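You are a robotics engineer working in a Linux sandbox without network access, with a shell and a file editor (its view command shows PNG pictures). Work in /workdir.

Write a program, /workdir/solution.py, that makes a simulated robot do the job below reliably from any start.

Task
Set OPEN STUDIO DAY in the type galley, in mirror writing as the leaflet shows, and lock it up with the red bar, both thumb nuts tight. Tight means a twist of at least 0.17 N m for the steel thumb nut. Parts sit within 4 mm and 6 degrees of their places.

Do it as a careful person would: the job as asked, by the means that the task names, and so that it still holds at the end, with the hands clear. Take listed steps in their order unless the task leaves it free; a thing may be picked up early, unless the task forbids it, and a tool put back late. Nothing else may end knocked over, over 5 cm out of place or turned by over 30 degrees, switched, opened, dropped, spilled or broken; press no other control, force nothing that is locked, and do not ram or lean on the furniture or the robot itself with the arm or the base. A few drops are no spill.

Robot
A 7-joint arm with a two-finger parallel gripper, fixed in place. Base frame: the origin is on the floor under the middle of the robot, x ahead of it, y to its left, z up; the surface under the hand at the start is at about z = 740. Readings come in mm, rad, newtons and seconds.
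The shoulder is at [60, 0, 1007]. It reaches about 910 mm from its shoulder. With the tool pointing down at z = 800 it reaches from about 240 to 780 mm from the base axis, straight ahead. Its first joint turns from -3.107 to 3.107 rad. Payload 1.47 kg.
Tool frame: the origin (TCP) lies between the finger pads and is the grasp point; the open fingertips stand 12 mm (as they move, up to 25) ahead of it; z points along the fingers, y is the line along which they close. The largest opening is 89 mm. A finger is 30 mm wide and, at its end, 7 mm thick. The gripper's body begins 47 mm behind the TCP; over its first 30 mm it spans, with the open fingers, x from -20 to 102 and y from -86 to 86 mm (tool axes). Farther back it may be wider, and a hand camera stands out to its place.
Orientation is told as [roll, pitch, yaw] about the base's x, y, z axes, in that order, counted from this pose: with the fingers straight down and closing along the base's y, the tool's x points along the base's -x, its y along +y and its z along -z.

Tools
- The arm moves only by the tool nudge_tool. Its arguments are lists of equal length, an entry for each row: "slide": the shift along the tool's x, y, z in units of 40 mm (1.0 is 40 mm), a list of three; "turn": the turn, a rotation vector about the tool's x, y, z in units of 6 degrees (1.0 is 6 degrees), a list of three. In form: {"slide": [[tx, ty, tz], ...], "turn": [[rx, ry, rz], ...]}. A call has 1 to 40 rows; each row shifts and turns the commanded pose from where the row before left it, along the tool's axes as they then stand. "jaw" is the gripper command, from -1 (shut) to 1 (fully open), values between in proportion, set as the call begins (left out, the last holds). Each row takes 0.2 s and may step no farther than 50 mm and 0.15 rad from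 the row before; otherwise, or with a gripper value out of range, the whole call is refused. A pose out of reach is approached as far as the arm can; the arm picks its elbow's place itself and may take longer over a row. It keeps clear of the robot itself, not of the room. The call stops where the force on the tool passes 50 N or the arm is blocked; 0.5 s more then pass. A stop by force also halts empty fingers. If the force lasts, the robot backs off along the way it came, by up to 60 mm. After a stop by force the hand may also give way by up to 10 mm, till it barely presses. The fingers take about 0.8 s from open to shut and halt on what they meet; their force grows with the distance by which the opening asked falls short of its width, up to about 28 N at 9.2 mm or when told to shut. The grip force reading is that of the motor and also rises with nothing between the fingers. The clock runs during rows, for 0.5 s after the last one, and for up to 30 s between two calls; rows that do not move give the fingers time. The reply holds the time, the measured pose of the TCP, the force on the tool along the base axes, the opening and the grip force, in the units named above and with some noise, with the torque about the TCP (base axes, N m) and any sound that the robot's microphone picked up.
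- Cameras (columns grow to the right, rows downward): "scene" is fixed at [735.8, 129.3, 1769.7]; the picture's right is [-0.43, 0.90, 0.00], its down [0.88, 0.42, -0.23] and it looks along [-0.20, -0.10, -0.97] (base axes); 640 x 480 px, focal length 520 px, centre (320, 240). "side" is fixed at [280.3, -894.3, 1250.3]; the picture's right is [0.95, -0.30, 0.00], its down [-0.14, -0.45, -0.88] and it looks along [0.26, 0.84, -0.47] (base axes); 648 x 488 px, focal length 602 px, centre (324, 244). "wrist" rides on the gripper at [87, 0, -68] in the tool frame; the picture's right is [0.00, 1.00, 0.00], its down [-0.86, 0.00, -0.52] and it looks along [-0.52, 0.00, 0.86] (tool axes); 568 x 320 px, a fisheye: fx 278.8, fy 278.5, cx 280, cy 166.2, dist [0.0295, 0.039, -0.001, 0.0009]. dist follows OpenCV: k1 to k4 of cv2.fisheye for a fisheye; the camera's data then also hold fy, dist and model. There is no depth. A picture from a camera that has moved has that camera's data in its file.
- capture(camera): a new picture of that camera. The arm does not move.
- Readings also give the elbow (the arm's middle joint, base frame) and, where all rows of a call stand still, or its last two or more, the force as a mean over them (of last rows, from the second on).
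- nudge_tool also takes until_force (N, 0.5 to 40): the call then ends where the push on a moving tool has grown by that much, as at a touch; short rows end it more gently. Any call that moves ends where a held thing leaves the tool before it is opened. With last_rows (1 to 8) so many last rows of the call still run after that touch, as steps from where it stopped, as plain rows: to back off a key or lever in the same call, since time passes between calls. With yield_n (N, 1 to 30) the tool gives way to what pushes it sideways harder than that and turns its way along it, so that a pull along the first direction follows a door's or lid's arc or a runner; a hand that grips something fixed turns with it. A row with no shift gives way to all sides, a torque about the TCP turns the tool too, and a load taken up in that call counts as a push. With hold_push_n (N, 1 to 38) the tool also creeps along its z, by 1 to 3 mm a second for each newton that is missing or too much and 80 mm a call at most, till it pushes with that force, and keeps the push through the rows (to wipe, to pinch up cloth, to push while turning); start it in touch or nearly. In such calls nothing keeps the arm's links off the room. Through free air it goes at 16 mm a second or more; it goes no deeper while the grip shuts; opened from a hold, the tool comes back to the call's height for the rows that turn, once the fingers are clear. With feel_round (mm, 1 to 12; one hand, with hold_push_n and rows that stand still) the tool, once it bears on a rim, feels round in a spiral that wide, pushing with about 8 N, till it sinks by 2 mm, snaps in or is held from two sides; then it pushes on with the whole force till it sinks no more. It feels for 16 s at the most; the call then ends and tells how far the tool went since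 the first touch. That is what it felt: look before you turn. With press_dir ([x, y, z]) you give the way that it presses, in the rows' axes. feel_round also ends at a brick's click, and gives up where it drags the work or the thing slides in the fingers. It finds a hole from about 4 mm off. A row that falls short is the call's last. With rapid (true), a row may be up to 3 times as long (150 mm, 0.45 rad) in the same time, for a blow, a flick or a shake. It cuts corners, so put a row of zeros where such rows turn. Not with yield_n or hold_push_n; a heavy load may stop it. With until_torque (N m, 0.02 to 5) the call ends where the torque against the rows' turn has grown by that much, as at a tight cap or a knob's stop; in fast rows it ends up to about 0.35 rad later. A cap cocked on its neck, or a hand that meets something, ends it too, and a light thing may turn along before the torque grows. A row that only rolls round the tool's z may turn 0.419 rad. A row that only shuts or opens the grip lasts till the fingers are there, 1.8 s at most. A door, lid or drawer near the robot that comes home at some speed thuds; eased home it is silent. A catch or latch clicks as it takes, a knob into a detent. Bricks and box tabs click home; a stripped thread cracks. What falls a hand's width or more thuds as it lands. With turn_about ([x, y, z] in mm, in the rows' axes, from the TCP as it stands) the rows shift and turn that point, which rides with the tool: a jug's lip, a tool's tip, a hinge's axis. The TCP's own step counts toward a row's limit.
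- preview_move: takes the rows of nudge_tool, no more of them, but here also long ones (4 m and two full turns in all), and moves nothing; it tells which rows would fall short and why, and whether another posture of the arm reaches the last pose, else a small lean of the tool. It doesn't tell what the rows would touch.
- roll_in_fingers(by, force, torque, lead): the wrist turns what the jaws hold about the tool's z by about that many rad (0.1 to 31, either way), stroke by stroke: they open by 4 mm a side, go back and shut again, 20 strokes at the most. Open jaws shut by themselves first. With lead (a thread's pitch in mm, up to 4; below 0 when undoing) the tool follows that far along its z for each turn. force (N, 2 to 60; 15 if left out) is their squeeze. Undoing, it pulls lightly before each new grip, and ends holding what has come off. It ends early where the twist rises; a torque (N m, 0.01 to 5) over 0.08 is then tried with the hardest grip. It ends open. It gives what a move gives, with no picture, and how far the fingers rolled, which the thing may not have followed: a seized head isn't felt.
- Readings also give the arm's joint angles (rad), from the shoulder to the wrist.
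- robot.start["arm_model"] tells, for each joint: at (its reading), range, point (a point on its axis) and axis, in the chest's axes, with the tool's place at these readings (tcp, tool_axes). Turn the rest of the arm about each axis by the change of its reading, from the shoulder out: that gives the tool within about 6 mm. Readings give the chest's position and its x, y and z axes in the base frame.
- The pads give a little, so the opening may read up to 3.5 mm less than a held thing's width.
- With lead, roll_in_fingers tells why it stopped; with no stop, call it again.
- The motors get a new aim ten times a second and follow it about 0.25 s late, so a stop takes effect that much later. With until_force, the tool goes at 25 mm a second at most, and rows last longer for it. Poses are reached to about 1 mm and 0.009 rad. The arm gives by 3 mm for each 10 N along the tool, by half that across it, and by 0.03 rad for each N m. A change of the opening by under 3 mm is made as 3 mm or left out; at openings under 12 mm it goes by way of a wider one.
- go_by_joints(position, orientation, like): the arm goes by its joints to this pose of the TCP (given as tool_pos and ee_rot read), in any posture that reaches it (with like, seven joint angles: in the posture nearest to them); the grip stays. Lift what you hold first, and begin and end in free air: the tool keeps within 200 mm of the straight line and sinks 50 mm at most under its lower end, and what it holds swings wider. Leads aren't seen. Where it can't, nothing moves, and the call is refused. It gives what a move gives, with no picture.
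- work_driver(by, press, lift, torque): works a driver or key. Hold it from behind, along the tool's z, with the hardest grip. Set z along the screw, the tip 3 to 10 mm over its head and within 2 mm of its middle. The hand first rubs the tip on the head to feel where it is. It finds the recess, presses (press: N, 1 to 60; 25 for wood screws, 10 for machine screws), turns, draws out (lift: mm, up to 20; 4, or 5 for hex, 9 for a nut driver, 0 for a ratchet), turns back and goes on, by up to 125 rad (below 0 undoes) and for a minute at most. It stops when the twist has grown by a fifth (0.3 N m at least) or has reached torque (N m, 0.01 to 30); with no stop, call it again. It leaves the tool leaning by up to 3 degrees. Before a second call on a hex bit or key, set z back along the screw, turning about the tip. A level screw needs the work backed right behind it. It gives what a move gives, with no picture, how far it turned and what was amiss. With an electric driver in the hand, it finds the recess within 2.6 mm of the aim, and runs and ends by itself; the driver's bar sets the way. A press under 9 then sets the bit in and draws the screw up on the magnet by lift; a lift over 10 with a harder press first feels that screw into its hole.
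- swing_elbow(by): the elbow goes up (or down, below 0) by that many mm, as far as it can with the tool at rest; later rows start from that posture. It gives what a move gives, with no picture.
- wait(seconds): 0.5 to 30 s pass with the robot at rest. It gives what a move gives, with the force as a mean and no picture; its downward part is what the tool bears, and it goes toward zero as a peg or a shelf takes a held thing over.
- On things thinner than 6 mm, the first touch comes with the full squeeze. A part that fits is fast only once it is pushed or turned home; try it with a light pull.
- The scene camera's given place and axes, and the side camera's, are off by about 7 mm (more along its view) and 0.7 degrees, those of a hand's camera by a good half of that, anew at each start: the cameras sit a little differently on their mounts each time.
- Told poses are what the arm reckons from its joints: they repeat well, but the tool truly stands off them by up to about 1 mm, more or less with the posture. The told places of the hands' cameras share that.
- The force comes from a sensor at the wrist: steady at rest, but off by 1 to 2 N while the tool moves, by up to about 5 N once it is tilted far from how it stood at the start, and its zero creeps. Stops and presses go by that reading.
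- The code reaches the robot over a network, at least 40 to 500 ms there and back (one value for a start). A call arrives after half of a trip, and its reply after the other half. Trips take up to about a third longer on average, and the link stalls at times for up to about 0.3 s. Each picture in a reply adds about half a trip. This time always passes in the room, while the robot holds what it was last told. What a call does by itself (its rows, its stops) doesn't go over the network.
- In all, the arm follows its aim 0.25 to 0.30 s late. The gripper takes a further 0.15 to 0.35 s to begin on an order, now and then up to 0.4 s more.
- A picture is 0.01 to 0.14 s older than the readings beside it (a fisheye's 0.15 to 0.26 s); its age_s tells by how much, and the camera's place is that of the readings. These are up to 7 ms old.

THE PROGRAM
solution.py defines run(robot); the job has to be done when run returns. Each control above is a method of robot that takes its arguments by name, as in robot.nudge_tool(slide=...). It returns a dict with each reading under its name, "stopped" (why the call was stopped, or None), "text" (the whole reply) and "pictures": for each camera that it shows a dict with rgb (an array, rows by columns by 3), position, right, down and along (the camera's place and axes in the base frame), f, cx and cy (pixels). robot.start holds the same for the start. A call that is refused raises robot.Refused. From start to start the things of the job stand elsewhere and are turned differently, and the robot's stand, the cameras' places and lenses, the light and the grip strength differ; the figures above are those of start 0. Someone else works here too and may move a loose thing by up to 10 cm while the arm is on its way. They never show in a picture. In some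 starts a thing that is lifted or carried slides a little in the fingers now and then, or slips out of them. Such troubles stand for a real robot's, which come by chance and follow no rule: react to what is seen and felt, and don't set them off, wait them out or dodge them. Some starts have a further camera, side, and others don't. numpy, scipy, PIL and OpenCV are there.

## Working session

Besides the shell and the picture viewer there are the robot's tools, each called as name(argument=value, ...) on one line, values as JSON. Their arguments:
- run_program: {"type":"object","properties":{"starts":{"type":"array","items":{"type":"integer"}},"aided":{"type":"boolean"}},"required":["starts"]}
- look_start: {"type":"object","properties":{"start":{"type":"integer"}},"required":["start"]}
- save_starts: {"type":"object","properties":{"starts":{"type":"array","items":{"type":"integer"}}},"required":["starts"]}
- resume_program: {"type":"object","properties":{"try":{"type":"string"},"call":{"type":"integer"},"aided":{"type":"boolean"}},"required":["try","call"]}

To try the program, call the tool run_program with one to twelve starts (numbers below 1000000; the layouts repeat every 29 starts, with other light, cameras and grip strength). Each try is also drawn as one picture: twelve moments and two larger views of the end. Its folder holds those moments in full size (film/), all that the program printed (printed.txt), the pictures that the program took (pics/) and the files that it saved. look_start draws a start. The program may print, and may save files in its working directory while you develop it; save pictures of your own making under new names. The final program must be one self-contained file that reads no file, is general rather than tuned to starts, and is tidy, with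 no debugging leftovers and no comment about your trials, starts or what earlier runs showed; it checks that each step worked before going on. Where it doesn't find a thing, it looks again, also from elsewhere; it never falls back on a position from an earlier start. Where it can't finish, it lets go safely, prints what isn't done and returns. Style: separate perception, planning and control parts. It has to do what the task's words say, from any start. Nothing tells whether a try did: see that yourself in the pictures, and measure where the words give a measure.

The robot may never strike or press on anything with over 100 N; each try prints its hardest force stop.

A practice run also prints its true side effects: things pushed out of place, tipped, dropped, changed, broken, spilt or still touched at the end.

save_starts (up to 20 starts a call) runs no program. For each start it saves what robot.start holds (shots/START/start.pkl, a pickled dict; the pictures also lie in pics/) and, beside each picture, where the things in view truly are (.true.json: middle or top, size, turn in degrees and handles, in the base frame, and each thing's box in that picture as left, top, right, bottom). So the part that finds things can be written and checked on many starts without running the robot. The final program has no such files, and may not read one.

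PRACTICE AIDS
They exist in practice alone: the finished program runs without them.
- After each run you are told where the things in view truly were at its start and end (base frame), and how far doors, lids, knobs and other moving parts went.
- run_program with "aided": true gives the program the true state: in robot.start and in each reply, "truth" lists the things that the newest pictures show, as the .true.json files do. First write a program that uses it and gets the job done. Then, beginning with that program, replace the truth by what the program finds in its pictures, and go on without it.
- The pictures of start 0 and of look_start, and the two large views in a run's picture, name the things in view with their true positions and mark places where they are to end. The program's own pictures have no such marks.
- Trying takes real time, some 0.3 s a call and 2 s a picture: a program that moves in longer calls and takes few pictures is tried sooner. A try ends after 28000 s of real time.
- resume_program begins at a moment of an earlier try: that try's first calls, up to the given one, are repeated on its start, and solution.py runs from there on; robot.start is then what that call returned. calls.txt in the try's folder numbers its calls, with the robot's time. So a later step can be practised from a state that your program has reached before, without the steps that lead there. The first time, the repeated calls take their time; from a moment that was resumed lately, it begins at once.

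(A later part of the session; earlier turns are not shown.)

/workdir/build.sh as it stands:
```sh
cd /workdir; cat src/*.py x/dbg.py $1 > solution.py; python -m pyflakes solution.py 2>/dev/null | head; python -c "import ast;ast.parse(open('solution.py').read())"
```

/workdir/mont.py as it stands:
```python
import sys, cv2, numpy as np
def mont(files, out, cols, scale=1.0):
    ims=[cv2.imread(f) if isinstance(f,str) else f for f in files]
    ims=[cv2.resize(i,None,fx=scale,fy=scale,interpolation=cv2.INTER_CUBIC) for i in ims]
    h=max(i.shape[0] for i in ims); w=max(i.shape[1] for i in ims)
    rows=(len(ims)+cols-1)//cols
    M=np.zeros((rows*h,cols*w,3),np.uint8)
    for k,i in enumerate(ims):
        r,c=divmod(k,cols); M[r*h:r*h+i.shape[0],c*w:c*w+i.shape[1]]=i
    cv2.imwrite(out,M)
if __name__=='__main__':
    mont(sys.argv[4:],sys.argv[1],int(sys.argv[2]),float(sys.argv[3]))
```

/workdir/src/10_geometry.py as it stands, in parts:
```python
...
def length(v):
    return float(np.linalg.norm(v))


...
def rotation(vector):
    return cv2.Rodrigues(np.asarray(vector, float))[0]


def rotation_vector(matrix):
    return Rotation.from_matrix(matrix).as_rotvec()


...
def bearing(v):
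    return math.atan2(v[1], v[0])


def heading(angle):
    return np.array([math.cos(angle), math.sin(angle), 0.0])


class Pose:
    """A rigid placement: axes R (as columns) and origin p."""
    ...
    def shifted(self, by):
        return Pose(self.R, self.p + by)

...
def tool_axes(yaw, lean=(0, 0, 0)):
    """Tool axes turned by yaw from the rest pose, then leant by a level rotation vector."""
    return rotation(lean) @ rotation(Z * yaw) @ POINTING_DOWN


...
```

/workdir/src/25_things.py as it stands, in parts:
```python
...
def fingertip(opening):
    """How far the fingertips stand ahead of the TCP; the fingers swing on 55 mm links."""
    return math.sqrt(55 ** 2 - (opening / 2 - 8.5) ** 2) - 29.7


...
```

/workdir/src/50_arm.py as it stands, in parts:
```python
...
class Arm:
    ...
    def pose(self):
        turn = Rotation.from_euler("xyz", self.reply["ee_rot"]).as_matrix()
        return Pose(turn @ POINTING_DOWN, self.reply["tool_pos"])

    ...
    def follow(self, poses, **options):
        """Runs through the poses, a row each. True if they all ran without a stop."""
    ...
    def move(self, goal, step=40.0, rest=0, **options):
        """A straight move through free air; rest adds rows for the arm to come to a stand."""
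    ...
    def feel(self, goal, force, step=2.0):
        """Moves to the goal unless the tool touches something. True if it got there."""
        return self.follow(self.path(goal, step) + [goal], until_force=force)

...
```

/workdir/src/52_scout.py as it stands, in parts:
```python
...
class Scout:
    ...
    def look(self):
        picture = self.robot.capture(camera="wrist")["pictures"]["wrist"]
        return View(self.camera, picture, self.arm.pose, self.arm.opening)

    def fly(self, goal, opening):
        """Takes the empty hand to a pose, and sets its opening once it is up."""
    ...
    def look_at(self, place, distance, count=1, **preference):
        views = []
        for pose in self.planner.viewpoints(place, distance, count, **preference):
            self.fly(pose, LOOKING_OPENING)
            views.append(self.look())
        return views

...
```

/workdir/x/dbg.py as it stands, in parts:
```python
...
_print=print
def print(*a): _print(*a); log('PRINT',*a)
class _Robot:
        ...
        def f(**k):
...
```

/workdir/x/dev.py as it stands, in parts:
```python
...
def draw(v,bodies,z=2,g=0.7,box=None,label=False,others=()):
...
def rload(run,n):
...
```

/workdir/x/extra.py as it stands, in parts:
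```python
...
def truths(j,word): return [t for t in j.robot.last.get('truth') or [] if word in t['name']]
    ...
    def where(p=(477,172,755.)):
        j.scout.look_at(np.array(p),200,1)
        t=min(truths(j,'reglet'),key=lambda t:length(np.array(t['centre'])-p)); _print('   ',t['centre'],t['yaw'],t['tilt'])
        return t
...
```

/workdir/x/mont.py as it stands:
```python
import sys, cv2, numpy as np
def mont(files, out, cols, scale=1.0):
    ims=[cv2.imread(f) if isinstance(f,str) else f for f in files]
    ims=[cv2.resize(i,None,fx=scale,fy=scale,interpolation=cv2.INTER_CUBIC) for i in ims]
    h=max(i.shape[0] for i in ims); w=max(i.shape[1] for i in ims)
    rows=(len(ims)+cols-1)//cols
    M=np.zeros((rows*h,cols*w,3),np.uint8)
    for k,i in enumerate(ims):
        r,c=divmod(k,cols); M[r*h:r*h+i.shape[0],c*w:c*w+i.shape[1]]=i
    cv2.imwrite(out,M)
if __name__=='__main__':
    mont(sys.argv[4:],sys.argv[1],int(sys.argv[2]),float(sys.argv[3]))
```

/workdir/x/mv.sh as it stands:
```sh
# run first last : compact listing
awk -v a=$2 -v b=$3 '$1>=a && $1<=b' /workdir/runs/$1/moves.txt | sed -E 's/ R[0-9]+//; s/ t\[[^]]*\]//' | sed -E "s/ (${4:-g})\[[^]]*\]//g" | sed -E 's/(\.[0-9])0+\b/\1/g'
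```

resume_program(try="016_start19", call=151, aided=true)

```text
start 19: the program ran to its end; ended at 398 s after 49 calls; force stops 0; side effects: none; picture: runs/018_start19/film.png
truly, at the start (base frame, mm): type galley middle [517.0, -45.0, 753.0], turned -88.0 degrees; wood letter o sort middle [571.0, 114.0, 761.0], turned -153.0 degrees; wood letter p sort middle [597.0, 258.0, 761.0], turned 167.0 degrees; wood letter e sort middle [547.0, 197.0, 761.0], turned -127.0 degrees; wood letter n sort middle [504.0, 129.0, 761.0], turned -160.0 degrees; narrow spacing quad middle [355.0, -115.0, 748.0], turned 97.0 degrees; wood reglet middle [361.0, 88.0, 746.0], turned 3.0 degrees; wood letter s sort middle [462.0, 326.0, 761.0], turned 106.0 degrees; wood letter t sort middle [637.0, 148.0, 761.0], turned -54.0 degrees; wood letter u sort middle [500.0, 394.0, 756.0], turned 90.0 degrees; wood letter d sort middle [638.0, 352.0, 761.0], turned -23.0 degrees; wood letter i sort middle [756.0, -342.0, 752.0], turned -128.0 degrees; wood letter o sort middle [552.0, -215.0, 761.0], turned -39.0 degrees; wood reglet middle [451.0, -286.0, 757.0], turned -89.0 degrees; wood letter d sort middle [600.0, -291.0, 761.0], turned -86.0 degrees; wood letter a sort middle [343.0, 364.0, 761.0], turned 14.0 degrees
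truly, at the end (base frame, mm): type galley middle [517.0, -45.0, 753.0], turned -88.0 degrees; wood letter o sort middle [568.0, -108.0, 758.0], turned -88.0 degrees; wood letter p sort middle [568.0, -79.0, 758.0], turned -88.0 degrees; wood letter e sort middle [566.0, -53.0, 758.0], turned -88.0 degrees; wood letter n sort middle [566.0, -25.0, 758.0], turned -88.0 degrees; narrow spacing quad middle [559.0, 13.0, 754.0], turned 92.0 degrees; wood reglet middle [473.0, 76.0, 746.0], turned 0.0 degrees; wood letter s sort middle [462.0, 326.0, 761.0], turned 106.0 degrees; wood letter t sort middle [637.0, 148.0, 761.0], turned -54.0 degrees; wood letter u sort middle [500.0, 394.0, 756.0], turned 90.0 degrees; wood letter d sort middle [638.0, 352.0, 761.0], turned -23.0 degrees; wood letter i sort middle [756.0, -342.0, 752.0], turned -128.0 degrees; wood letter o sort middle [552.0, -215.0, 761.0], turned -39.0 degrees; wood reglet middle [451.0, -286.0, 757.0], turned -89.0 degrees; wood letter d sort middle [600.0, -291.0, 761.0], turned -86.0 degrees; wood letter a sort middle [343.0, 364.0, 761.0], turned 14.0 degrees
    [477.0, 173.0, 755.0] 1.0 90
pad 3.5 3 1.0 [ 0.02 -1.   -0.  ] from tilt 90 None
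    [477.0, 169.0, 755.0] 1.0 90
pad 4.5 3 1.3 [-0.02  1.    0.  ] from tilt 90 None
    [477.0, 174.0, 755.0] 1.0 90
pad 3 3 1.3 [ 0.02 -1.   -0.  ] from tilt 90 None
    [477.0, 171.0, 755.0] 1.0 90
pad 6 3 1.6 [-0.02  1.    0.  ] from tilt 90 None
    [477.0, 176.0, 755.0] 1.0 90
edge 74.88760389005115 [-0.04 -1.   -0.  ]
    [473.0, 76.0, 746.0] 0.0 90
```

```bash
cd /workdir && cat > x/b1.py <<'E'
def body(j):
    arm,B=j.arm,j.bench
    def now(p=(477,172,755.)):
        j.scout.look()
        return min(truths(j,'reglet'),key=lambda t:length(np.array(t['centre'])-p))
    j.scout.look_at(np.array((477,172,755.)),200,1); t=now()
    for depth,pre,gain,sg,pad in [(5,3,1.0,-1,1),(5,3,0.8,1,1),(3.5,3,1.0,-1,0)]:
        c=np.array(t['centre'],float); high,broad=(12.5,15.5) if t['tilt']>45 else (15.5,12.5); c[2]=749+high/2
        way=heading(math.radians(t['yaw'])+math.pi/2); way*=np.sign(way[1])*sg
        pivot=c+way*(broad/2+pre)-Z*high/2; a=Z*(high-depth)-way*broad
        arc=[rotation(np.cross(Z,way)*turn)@a for turn in np.linspace(0,math.atan2(broad,high)+0.3,15)]
        tips=[pivot+a-(4+pre)*way,pivot+a-pre/2*way]+[pivot+q+Z*(q[2]-a[2])*(gain-1) for q in arc]
        R=tool_axes(bearing(way)+pad*math.pi/2); R2=tool_axes(bearing(way)+pad*math.pi/2+math.pi)
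        R=min((R,R2),key=lambda R:abs(rotation_vector(R.T@arm.aim.R)[2])); opening=44
        poses=[Pose(R,tip+way*(opening/2 if pad else -15)+Z*fingertip(opening)) for tip in tips]
        j.scout.fly(poses[0].shifted(Z*28),opening); arm.feel(poses[0],4,3); _print('case',depth,gain,pad)
        for k in range(1,17,2):
            arm.follow(poses[k:k+2]); t=now(); tip=arm.pose([0,0,fingertip(opening)])-way*(opening/2 if pad else -15)
            _print('   tip %.1f %.1f'%((tip-c)@way+broad/2,tip[2]-749),'part',round((t['centre']-c)@way),t['foot_top_z'],t['tilt'])
        arm.move(arm.aim.shifted(Z*40),step=10); t=now(); _print(t['centre'],t['tilt'])
E
python x/mkres.py 016_start19 36 x/b1.py && bash build.sh x/extra.py
```

```text
(no output)
```

resume_program(try="016_start19", call=151, aided=true)

```text
start 19: the program ran to its end; ended at 370 s after 67 calls; force stops 0; side effects: none; picture: runs/019_start19/film.png
truly, at the start (base frame, mm): type galley middle [517.0, -45.0, 753.0], turned -88.0 degrees; wood letter o sort middle [571.0, 114.0, 761.0], turned -153.0 degrees; wood letter p sort middle [597.0, 258.0, 761.0], turned 167.0 degrees; wood letter e sort middle [547.0, 197.0, 761.0], turned -127.0 degrees; wood letter n sort middle [504.0, 129.0, 761.0], turned -160.0 degrees; narrow spacing quad middle [355.0, -115.0, 748.0], turned 97.0 degrees; wood reglet middle [361.0, 88.0, 746.0], turned 3.0 degrees; wood letter s sort middle [462.0, 326.0, 761.0], turned 106.0 degrees; wood letter t sort middle [637.0, 148.0, 761.0], turned -54.0 degrees; wood letter u sort middle [500.0, 394.0, 756.0], turned 90.0 degrees; wood letter d sort middle [638.0, 352.0, 761.0], turned -23.0 degrees; wood letter i sort middle [756.0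, -342.0, 752.0], turned -128.0 degrees; wood letter o sort middle [552.0, -215.0, 761.0], turned -39.0 degrees; wood reglet middle [451.0, -286.0, 757.0], turned -89.0 degrees; wood letter d sort middle [600.0, -291.0, 761.0], turned -86.0 degrees; wood letter a sort middle [343.0, 364.0, 761.0], turned 14.0 degrees
truly, at the end (base frame, mm): type galley middle [517.0, -45.0, 753.0], turned -88.0 degrees; wood letter o sort middle [568.0, -108.0, 758.0], turned -88.0 degrees; wood letter p sort middle [568.0, -79.0, 758.0], turned -88.0 degrees; wood letter e sort middle [566.0, -53.0, 758.0], turned -88.0 degrees; wood letter n sort middle [566.0, -25.0, 758.0], turned -88.0 degrees; narrow spacing quad middle [559.0, 13.0, 754.0], turned 92.0 degrees; wood reglet middle [478.0, 169.0, 755.0], turned 1.0 degrees; wood letter s sort middle [462.0, 326.0, 761.0], turned 106.0 degrees; wood letter t sort middle [637.0, 148.0, 761.0], turned -54.0 degrees; wood letter u sort middle [500.0, 394.0, 756.0], turned 90.0 degrees; wood letter d sort middle [638.0, 352.0, 761.0], turned -23.0 degrees; wood letter i sort middle [756.0, -342.0, 752.0], turned -128.0 degrees; wood letter o sort middle [552.0, -215.0, 761.0], turned -39.0 degrees; wood reglet middle [451.0, -286.0, 757.0], turned -89.0 degrees; wood letter d sort middle [600.0, -291.0, 761.0], turned -86.0 degrees; wood letter a sort middle [343.0, 364.0, 761.0], turned 14.0 degrees
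case 5 1.0 1
   tip 2.7 7.1 part 3 [749.0, 762.0] 90
   tip 4.8 10.1 part 5 [749.0, 762.0] 90
   tip 6.0 12.3 part 5 [749.0, 762.0] 90
   tip 9.1 14.6 part 5 [749.0, 762.0] 90
   tip 11.5 15.2 part 5 [749.0, 762.0] 90
   tip 13.4 16.6 part 5 [749.0, 762.0] 90
   tip 16.7 17.4 part 5 [749.0, 762.0] 90
   tip 19.9 17.2 part 5 [749.0, 762.0] 90
[477.0, 168.0, 755.0] 90
case 5 0.8 1
   tip 3.4 7.8 part 3 [749.0, 762.0] 90
   tip 4.7 10.3 part 4 [749.0, 762.0] 90
   tip 6.7 11.2 part 6 [749.0, 762.0] 90
   tip 8.6 13.2 part 6 [749.0, 762.0] 90
   tip 10.7 14.2 part 6 [749.0, 762.0] 90
   tip 14.0 15.1 part 6 [749.0, 762.0] 90
   tip 17.4 16.2 part 6 [749.0, 762.0] 90
   tip 20.4 16.2 part 6 [749.0, 762.0] 90
[477.0, 174.0, 755.0] 90
case 3.5 1.0 0
   tip 2.7 8.8 part 3 [749.0, 762.0] 90
   tip 4.9 12.0 part 5 [749.0, 762.0] 90
   tip 7.2 14.4 part 5 [749.0, 762.0] 90
   tip 9.1 15.5 part 5 [749.0, 762.0] 90
   tip 12.0 16.9 part 5 [749.0, 762.0] 90
   tip 15.1 18.0 part 5 [749.0, 762.0] 90
   tip 18.2 17.7 part 5 [749.0, 762.0] 90
   tip 21.2 17.8 part 5 [749.0, 762.0] 90
[478.0, 169.0, 755.0] 90
```

```bash
cd /workdir && cat > x/sim2d.py <<'E'
import numpy as np, itertools,sys
def sim(e,W,mu,tip,rate,push=0.,roll=0.,T=0.9,dt=4e-5,damp=1.0):
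    # box 15.5x12.5 (mm), mat x<0 top 9; fingers centred at e, tips `tip` above mat, opening to W at `rate` mm/s each
    n=len(e); a,b=7.75,6.25; I=(a*a+b*b)/3; g=9810.
    p=np.c_[e,np.full(n,9+b+0.3)]; th=np.zeros(n); v=np.zeros((n,2)); w=np.zeros(n); k=4e5; c=2*np.sqrt(k)*0.5*damp
    C=np.array([[a,b],[-a,b],[-a,-b],[a,-b]])
    for s in range(int(T/dt)):
        t=s*dt; half=np.minimum(a+0.05+rate*t,W/2); x0=e+push*np.clip((t-0.35)/0.4,0,1)
        co,si=np.cos(th),np.sin(th); F=np.zeros((n,2)); F[:,1]=-g; M=np.zeros(n)
        def hit(r,nrm,d):
            nonlocal F,M
            on=d>0; vel=v+w[:,None]*np.c_[-r[:,1],r[:,0]]; vn=(vel*nrm).sum(1); tg=np.c_[-nrm[:,1],nrm[:,0]]; vt=(vel*tg).sum(1)
            fn=np.maximum(k*d-c*vn,0)*on; ft=-np.clip(3000*vt,-mu*fn,mu*fn); f=fn[:,None]*nrm+ft[:,None]*tg; F+=f; M+=r[:,0]*f[:,1]-r[:,1]*f[:,0]
        up=np.tile([0.,1],(n,1)); rt=np.tile([1.,0],(n,1))
        for q in C:
            r=np.c_[co*q[0]-si*q[1],si*q[0]+co*q[1]]; P=p+r
            hit(r,up,-P[:,1])
            dx,dy=-P[:,0],9-P[:,1]; hit(r,np.where((dx<dy)[:,None],rt,up),np.minimum(dx,dy))
            for sg in (1,-1):
                dx,dy=sg*(P[:,0]-x0)-half,P[:,1]-9-tip; hit(r,np.where((dx<dy)[:,None],-sg*rt,-up),np.minimum(np.minimum(dx,dy),7-dx))
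        for P in (np.tile([0.,9],(n,1)),np.c_[x0+half,9+tip],np.c_[x0-half,9+tip]):
            r=P-p; lx,ly=co*r[:,0]+si*r[:,1],-si*r[:,0]+co*r[:,1]; dx,dy=a-abs(lx),b-abs(ly)
            nx,ny=np.where(dx<dy,-np.sign(lx),0),np.where(dx<dy,0,-np.sign(ly)); hit(r,np.c_[co*nx-si*ny,si*nx+co*ny],np.minimum(dx,dy))
        v+=F*dt; w+=M/I*dt; p+=v*dt; th+=w*dt
    return -np.degrees(th),p
if __name__=='__main__':
    es,Ws,mus,tips=(1,2,3,4,5,6),(21,24,27,30,36),(0.25,0.45,0.7),(2,5)
    G=np.array(list(itertools.product(tips,Ws,mus,es)),float)
    th,p=sim(G[:,3],G[:,1],G[:,2],G[:,0],50.,T=0.6)
    th=th.reshape(2,5,3,6); x=p[:,0].reshape(2,5,3,6)
    for i,tp in enumerate(tips):
        for j,W in enumerate(Ws): print('tip',tp,'W',W,' | '.join(' '.join('%4.0f'%q for q in th[i,j,m]) for m in range(3)),' x',np.round(x[i,j,1]))
E
time python x/sim2d.py
```

```text
tip 2 W 21   14   15   17   20   26   90 |   14   15   15   16   18   20 |   14   15   15   16   17   17  x [2. 3. 4. 5. 6. 7.]
tip 2 W 24   24   26   29   37   90   90 |   24   25   26   28   32   43 |   23   25   26   28   30   32  x [3. 4. 5. 6. 7. 8.]
tip 2 W 27   39   45   90   90   90   90 |   38   44   81   78   76   74 |   38   42   80   77   74   71  x [ 5.  6. 11. 12. 13. 14.]
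tip 2 W 30   90   90   90   90   90   90 |   90   90   90   90   90   88 |   90   90   89   87   84   82  x [10. 11. 12. 13. 14. 15.]
tip 2 W 36   90   90   90   90   90   90 |   90   90   90   90   90   90 |   90   90   90   90   90   90  x [11. 12. 13. 14. 16. 17.]
tip 5 W 21   14   15   17   20   26   90 |   14   15   15   16   18   20 |   14   15   15   16   17   17  x [2. 3. 4. 5. 6. 7.]
tip 5 W 24   24   26   29   90   90   90 |   24   25   26   28   71   70 |   23   25   26   28   71   68  x [ 3.  4.  5.  6. 12. 13.]
tip 5 W 27   90   90   90   90   90   90 |   83   83   81   80   79   78 |   84   83   82   80   78   76  x [ 9. 10. 11. 12. 13. 14.]
tip 5 W 30   90   90   90   90   90   90 |   90   90   89   87   86   85 |   90   90   88   87   85   83  x [10. 11. 12. 13. 14. 15.]
tip 5 W 36   90   90   90   90   90   90 |   90   90   90   90   90   90 |   90   90   90   90   90   90  x [11. 12. 13. 14. 16. 17.]
real	0m15.797s
user	0m15.844s
sys	0m0.016s
```

```bash
cd /workdir
grep -v ' view ' runs/016_start28/log.txt | sed -n '/slot 18/,$p' | grep -v 'confirm [A-Z] \|confirm reglet\|quad\|rolled\|settle\|elbow\|galley' | cut -c1-150 | head -50; echo; grep -v ' view ' runs/016_start0/log.txt | sed -n '/slot 18/,$p' | grep -v 'confirm [A-Z] \|confirm reglet\|quad\|rolled\|settle\|elbow\|galley' | cut -c1-150 | head -50
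```

```text
470 919 == slot 18 nut [407.24 274.63 759.20] 0.84
473 928 confirm nut True 0.71 72.00 0.064 577.62 (0.77 0.23)
476 935 gripped nut 24.80 24.80 [-0.130 -0.30 0.86] [-0.42 0.092 27.30]
480 942 held nut 0.78 slid 0.79 63.00 [-0.145 0.000 -0.023] [0.000 0.007 -0.000]
480 942 room 10.85
487 952 nut down 21.04 [-0.36 0.059 7.34] [-0.59 0.172 27.16] TOUCH
491 966 confirm nut True 0.78 72.00 0.33 381.74 (0.30 0.026)
529 1136 STOP roll_in_fingers the twist at the wrist rose to the torque asked for  
537 1167 == slot 19 nut [355.84 -570.43 750.20] None
537 1167 == rearrange nut [355.84 -570.43 750.20] 2 True
541 1174 confirm nut True 0.64 96.00 0.33 536.95 (0.39 0.23)
544 1180 gripped nut 24.80 24.80 [-0.25 -0.120 0.60] [0.39 -0.83 -19.30]
548 1191 held nut 0.64 slid 0.66 85.00 [-0.192 -0.000 0.45] [0.000 0.020 -0.000]
565 1236 == slot 19 nut [377.32 -454.03 759.20] None
565 1236 == rearrange nut [377.32 -454.03 759.20] 2 True
568 1248 confirm nut True 0.66 100.00 0.123 536.40 (0.67 0.31)
571 1255 gripped nut 24.80 24.80 [0.130 -0.34 0.67] [-1.04 -0.37 -19.00]
575 1260 held nut 0.65 slid 0.67 86.00 [-0.130 0.000 0.82] [0.000 0.026 0.000]
592 1304 == slot 19 nut [377.47 -454.29 759.20] None
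592 1304 == rearrange nut [377.47 -454.29 759.20] 2 True
595 1314 confirm nut True 0.74 95.00 0.114 538.53 (0.53 0.25)
598 1321 gripped nut 24.80 24.80 [-0.030 -0.32 0.77] [0.37 -1.68 -19.30]
602 1326 held nut 0.65 slid 0.65 87.00 [-0.124 0.000 0.47] [0.000 0.019 -0.000]
619 1369 == slot 19 nut [378.11 -455.00 759.20] None
619 1369 == rearrange nut [378.11 -455.00 759.20] 2 True
622 1377 confirm nut True 0.76 96.00 0.142 537.47 (0.22 0.097)
625 1383 gripped nut 24.80 24.80 [0.25 -0.27 0.63] [-0.27 -0.34 -19.40]
629 1388 held nut 0.62 slid 0.63 87.00 [-0.161 -0.000 0.28] [-0.000 0.025 -0.000]
646 1429 == slot 19 nut [377.19 -455.01 759.20] None
646 1429 == rearrange nut [377.19 -455.01 759.20] 2 True
649 1438 confirm nut True 0.73 100.00 0.122 537.27 (0.45 0.177)
652 1445 gripped nut 24.40 24.80 [0.100 -0.24 0.83] [-1.24 0.58 -18.50]
656 1451 held nut 0.62 slid 0.64 82.00 [-0.073 -0.000 0.62] [0.000 0.027 0.000]
673 1494 == slot 19 nut [377.30 -454.59 759.20] None
673 1494 == rearrange nut [377.30 -454.59 759.20] 2 True
676 1506 confirm nut True 0.68 96.00 0.136 536.23 (0.41 0.165)
679 1512 gripped nut 24.80 24.80 [-0.050 -0.49 0.85] [1.91 -0.056 -19.40]
683 1519 held nut 0.58 slid 0.60 85.00 [-0.168 0.000 0.27] [-0.000 0.024 0.000]
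700 1560 == slot 19 nut [377.13 -454.93 759.20] None
700 1560 == rearrange nut [377.13 -454.93 759.20] 2 True
703 1570 confirm nut True 0.77 96.00 0.127 538.32 (0.36 0.22)
706 1577 gripped nut 24.80 24.80 [-0.020 -0.180 0.81] [-1.13 -0.77 -18.90]
710 1582 held nut 0.58 slid 0.61 86.00 [-0.25 -0.000 0.024] [0.000 0.029 -0.000]
727 1627 == slot 19 nut [376.66 -455.40 759.20] None
727 1627 == rearrange nut [376.66 -455.40 759.20] 2 True
730 1634 confirm nut True 0.73 98.00 0.126 537.46 (0.170 0.026)
733 1641 gripped nut 24.80 24.80 [-0.070 -0.45 0.73] [1.36 -1.20 -19.60]
737 1647 held nut 0.58 slid 0.60 85.00 [-0.194 -0.000 0.127] [-0.000 0.036 -0.000]
742 1654 KEY out of reach, approached as far as the arm can row 1
755 1694 == slot 19 nut [377.29 -455.34 759.20] None

640 1295 == slot 18 nut [613.64 283.00 759.04] 0.86
643 1306 confirm nut True 0.82 66.00 0.053 577.73 (0.27 0.195)
646 1313 gripped nut 24.80 24.80 [0.49 0.180 0.52] [1.04 -1.66 26.66]
650 1320 held nut 0.74 slid 0.75 63.00 [-0.199 -0.000 -0.106] [-0.000 0.007 -0.000]
650 1320 room 9.56
652 1323 nut down 21.97 [-0.26 1.71 8.27] [-0.37 -0.71 26.39] TOUCH
656 1338 confirm nut True 0.81 71.00 0.34 373.17 (0.32 0.037)
691 1481 STOP roll_in_fingers the twist at the wrist rose to the torque asked for  
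692 1499 == slot 19 nut [628.53 -454.18 759.04] None
692 1499 == rearrange nut [628.53 -454.18 759.04] 0 True
695 1503 confirm nut True 0.75 66.00 0.160 579.63 (0.86 0.071)
698 1510 gripped nut 24.50 24.80 [0.25 0.140 0.68] [4.57 -1.11 25.16]
702 1518 held nut 0.75 slid 0.78 55.00 [-0.062 -0.000 1.16] [0.000 0.031 0.000]
713 1542 == slot 19 nut [480.49 -370.05 759.04] 0.85
716 1554 confirm nut True 0.76 68.00 0.069 575.90 (0.118 0.25)
719 1561 gripped nut 24.50 24.80 [0.43 -0.060 0.62] [0.117 0.32 27.46]
720 1561 STOP nudge_tool stopped in row 4: the held thing left the tool; the commanded pose is  now the measured one 
720 1563 PRINT Setback: the nut slipped out.
733 1596 == slot 19 nut [443.10 -393.26 759.04] None
733 1596 == rearrange nut [443.10 -393.26 759.04] 2 True
734 1596 KEY out of reach, approached as far as the arm can row 1
737 1604 confirm nut True 0.68 99.00 0.102 539.51 (0.175 0.161)
740 1611 gripped nut 24.80 24.80 [0.26 0.190 0.37] [0.37 0.30 -19.56]
744 1616 held nut 0.69 slid 0.69 85.00 [-0.083 -0.000 -0.038] [-0.000 0.010 -0.000]
761 1660 == slot 19 nut [479.18 -371.21 759.04] None
761 1660 == rearrange nut [479.18 -371.21 759.04] 2 True
764 1669 confirm nut True 0.74 97.00 0.090 536.81 (0.34 0.083)
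767 1676 gripped nut 24.80 24.80 [0.21 0.25 0.010] [0.70 0.004 -18.96]
771 1680 held nut 0.67 slid 0.69 86.00 [-0.095 -0.000 0.43] [0.000 0.023 -0.000]
788 1720 == slot 19 nut [480.13 -371.57 759.04] None
788 1720 == rearrange nut [480.13 -371.57 759.04] 2 True
791 1731 confirm nut True 0.75 94.00 0.083 538.36 (0.38 0.021)
794 1738 gripped nut 24.80 24.80 [0.26 0.21 -0.030] [0.40 0.002 -19.36]
795 1738 STOP nudge_tool stopped in row 4: the held thing left the tool; the commanded pose is  now the measured one 
795 1740 PRINT Setback: the nut slipped out.
808 1774 == slot 19 nut [480.38 -371.95 759.04] None
808 1774 == rearrange nut [480.38 -371.95 759.04] 2 True
811 1786 confirm nut True 0.76 96.00 0.061 539.22 (0.30 0.30)
814 1793 gripped nut 24.80 24.80 [0.170 0.38 0.21] [-0.85 0.62 -19.16]
818 1802 held nut 0.68 slid 0.68 88.00 [-0.074 0.000 0.167] [0.000 0.020 0.000]
835 1843 == slot 19 nut [479.20 -371.20 759.04] None
835 1843 == rearrange nut [479.20 -371.20 759.04] 2 True
836 1843 KEY out of reach, approached as far as the arm can row 1
839 1855 confirm nut True 0.75 97.00 0.112 538.49 (0.28 0.028)
842 1861 gripped nut 23.90 24.80 [0.35 0.27 0.20] [-0.22 1.33 -19.66]
846 1867 held nut 0.65 slid 0.67 81.00 [-0.24 0.000 0.31] [0.000 0.022 -0.000]
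863 1908 == slot 19 nut [479.39 -370.95 759.04] None
863 1908 == rearrange nut [479.39 -370.95 759.04] 2 True
866 1920 confirm nut True 0.72 97.00 0.085 538.13 (0.31 0.061)
869 1927 gripped nut 24.80 24.80 [0.57 0.55 0.43] [-0.30 -0.26 -18.66]
```

```bash
cd /workdir && bash x/mv.sh 016_start28 567 581 'g|j'; awk '$1>=568 && $1<=592 && $3=="view"' runs/016_start28/log.txt | tr '\n' ';'; cat > x/a7.py <<'E'
exec(open('/workdir/x/dev.py').read())
ims=[]
for n in map(int,sys.argv[2:]):
    v,B=rload(sys.argv[1],n); N=[p for p in B.parts if p.name=='nut' and not p.slot]
    c=N[0].pose.p if N else np.array([377,-454,759.])
    ims.append(cv2.resize(draw(v,N,z=3,box=(c,45)),(270,270)))
cv2.imwrite('/workdir/v/a.png',np.hstack(ims))
E
```

```text
567 1248 nudge [377.7 -455.1 820.0] r[0.003 0.0 -1.66] f[-0.1 -0.2 0.6] w42.8 n39 
569 1250 nudge [378.0 -455.2 807.8] r[0.003 0.002 -1.98] f[-0.1 -0.1 0.8] w42.8 n3 
570 1253 nudge [378.0 -455.3 778.2] r[0.003 0.001 -1.97] f[0.1 -0.4 0.7] w42.8 n11 
571 1255 nudge [378.0 -455.3 778.4] r[0.003 0.001 -1.97] f[0.1 -0.4 0.6] w24.8 n1 
572 1257 nudge [378.0 -455.6 820.0] r[0.003 0.001 -1.97] f[0.0 -0.3 -0.2] w24.8 n4 
573 1258 nudge [376.6 -455.1 819.8] r[0.002 0.002 -1.69] f[0.0 -0.2 0.2] w24.8 n3 
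574 1260 nudge [377.1 -455.1 790.1] r[0.002 0.0 -1.69] f[0.1 -0.1 0.4] w24.8 n4 
576 1261 nudge [377.2 -454.3 790.2] r[-0.002 -0.013 -1.69] f[0.0 -0.4 0.2] w24.8 n1 
577 1263 nudge [377.4 -454.8 778.5] r[-0.002 -0.013 -1.69] f[-0.1 -0.4 0.9] w24.8 n11 ['stopped in row 8']
578 1264 nudge [377.4 -454.8 778.5] r[-0.002 -0.013 -1.69] f[-0.1 -0.3 0.7] w35.2 n1 
579 1266 nudge [377.5 -454.2 821.0] r[-0.002 -0.013 -1.69] f[-0.1 -0.4 0.5] w35.2 n6 
580 1268 nudge [377.4 -454.3 820.8] r[-0.002 -0.013 -1.69] f[-0.2 -0.3 0.6] w20.0 n1 
581 1273 nudge [354.6 -427.2 900.0] r[-0.003 0.25 2.18] f[-0.2 -0.6 0.5] w20.0 n20 
568 1248 view 102;575 1260 view 103;582 1273 view 104;584 1278 view 105;586 1283 view 106;588 1295 view 107;590 1300 view 108;592 1304 view 109;
```

```bash
cd /workdir && grep -v ' view ' runs/016_start20/log.txt | grep -B5 -A3 'PRINT Setback: the \(O\|fing\|nut\)' | grep -v 'elbow' | cut -c1-150 | head -48; grep -v ' view ' runs/016_start28/log.txt | grep -B2 -A4 'PRINT Setback' | cut -c1-150; for s in 0 20 21 26 28; do grep -h 'pushed' runs/016_start$s/log.txt | awk '{printf "%s%s ",substr($4,1,1),($5=="quad")?$6:$5}'; echo; done; grep -h END runs/016_start{20,26}/log.txt | cut -c1-420
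```

```text
308 706 confirm O True 0.73 101.50 0.74 1551.31 (0.60 0.008)
311 714 gripped O 40.00 40.00 [-0.180 -0.040 0.150] [4.85 -0.36 22.40]
315 720 held O 0.73 slid 0.73 85.50 [0.077 -0.000 -0.35] [-0.000 -0.014 -0.003]
315 720 galley 0.80 101.50 [-0.33 0.21] 0.003
315 720 room -2.54
315 720 PRINT Setback: the O has slid too far in the fingers.
319 727 held O 0.70 slid 0.71 85.50 [0.091 -0.000 -0.076] [-0.000 0.001 -0.001]
330 753 galley 0.79 716.50 [0.41 -0.27] 0.001
330 753 confirm Y True 0.81 201.00 0.75 3447.71 (0.42 0.002)
--
348 791 confirm I True 0.71 51.50 0.22 27.70 (1.32 0.013)
348 791 confirm O True 0.72 86.50 0.78 1118.44 (0.149 0.004)
348 791 set O [0.75 -14.28 0.000] 0.004
348 791 == slot 12 reglet [495.39 -284.50 757.15] 0.76
351 797 confirm reglet True 0.86 92.00 0.70 1895.47 (0.59 0.002)
354 805 PRINT Setback: the fingers met something on the way down.
361 822 galley 0.82 512.50 [-1.48 -0.28] 0.002
361 822 confirm red bar True 0.91 311.50 0.85 8801.10 (0.188 0.001)
361 822 confirm wide quad True 0.76 188.00 0.81 8514.78 (0.38 0.006)
--
619 1474 STOP roll_in_fingers the twist at the wrist rose to the torque asked for  
619 1500 rolled 38.24 4 the twist at the wrist rose to the torque asked for [94.99 -73.54 51.00] -0.91 37.50
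627 1520 == slot 19 nut [492.80 -474.66 751.76] None
627 1520 == rearrange nut [492.80 -474.66 751.76] 1 False
631 1528 confirm nut False 0.75 61.00 0.30 569.21 (0.50 0.58)
631 1528 PRINT Setback: the nut has shifted.
631 1528 == slot 19 nut [493.04 -474.74 752.19] None
631 1528 == rearrange nut [493.04 -474.74 752.19] 1 False
635 1534 confirm nut False 0.78 68.00 0.30 572.52 (0.144 0.31)
635 1534 PRINT Setback: the nut has shifted.
635 1534 == slot 19 nut [492.92 -474.71 752.12] None
635 1534 == rearrange nut [492.92 -474.71 752.12] 1 False
639 1539 confirm nut False 0.78 68.00 0.29 571.67 (0.23 0.21)
192 372 == slot 8 U [575.24 157.41 760.85] 1.20
195 379 confirm U True 0.000 94.50 -1.00 1453.20 (0.000 0.000)
195 379 PRINT Setback: the U is not where it was.
195 379 elbow 11.93 -0.68
202 395 galley 0.73 756.00 [-0.098 -0.29] 0.000
202 395 confirm Y True 0.84 186.50 0.76 3083.65 (0.30 0.007)
202 395 confirm D True 0.70 313.50 0.69 5218.03 (0.187 0.002)
r-0.030 r0.39 D0.168 A0.153 Y0.29 w-0.026 
r0.25 r0.47 D-0.45 A-0.32 Y-0.157 w-0.24 
r-0.144 r-0.088 D-0.037 A-0.045 Y-0.110 w-0.24 
r-0.25 r0.45 D-0.40 A0.014 Y-0.071 w-0.049 
r0.56 r0.40 D0.198 A0.26 Y0.041 w-0.002 
719 1822 END ((O [2.03 -0.000]) (P [1.50 -0.000]) (E [1.41 -0.000]) (N [1.06 -0.000]) (na [-0.24 -0.000]) (re [0.26 -0.000]) (S [1.19 -0.000]) (T [1.90 -0.000]) (U [1.57 -0.000]) (D [1.17 -0.000]) (I [1.54 -0.000]) (O [0.75 -0.000]) (re [-0.27 -0.000]) (D [1.32 -0.74]) (A [1.50 -0.74]) (Y [1.12 -0.65]) (wi [0.093 0.194]) (re [-0.60 -0.177]) (nu [0.176 -0.45]) (nu [0.105 -0.21])) ()
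764 1678 END ((O [1.77 0.000]) (P [1.77 0.000]) (E [1.12 0.000]) (N [1.31 0.000]) (na [-0.73 0.000]) (re [0.29 0.000]) (S [1.29 0.000]) (T [1.59 0.000]) (U [1.11 0.000]) (D [1.13 0.000]) (I [0.98 0.000]) (O [0.84 0.000]) (re [0.29 0.000]) (D [1.32 -0.71]) (A [1.45 -0.73]) (Y [0.93 -0.68]) (wi [-0.122 0.156]) (re [0.39 -0.29]) (nu [0.194 -0.107]) (nu [-0.057 -0.22])) ()
```

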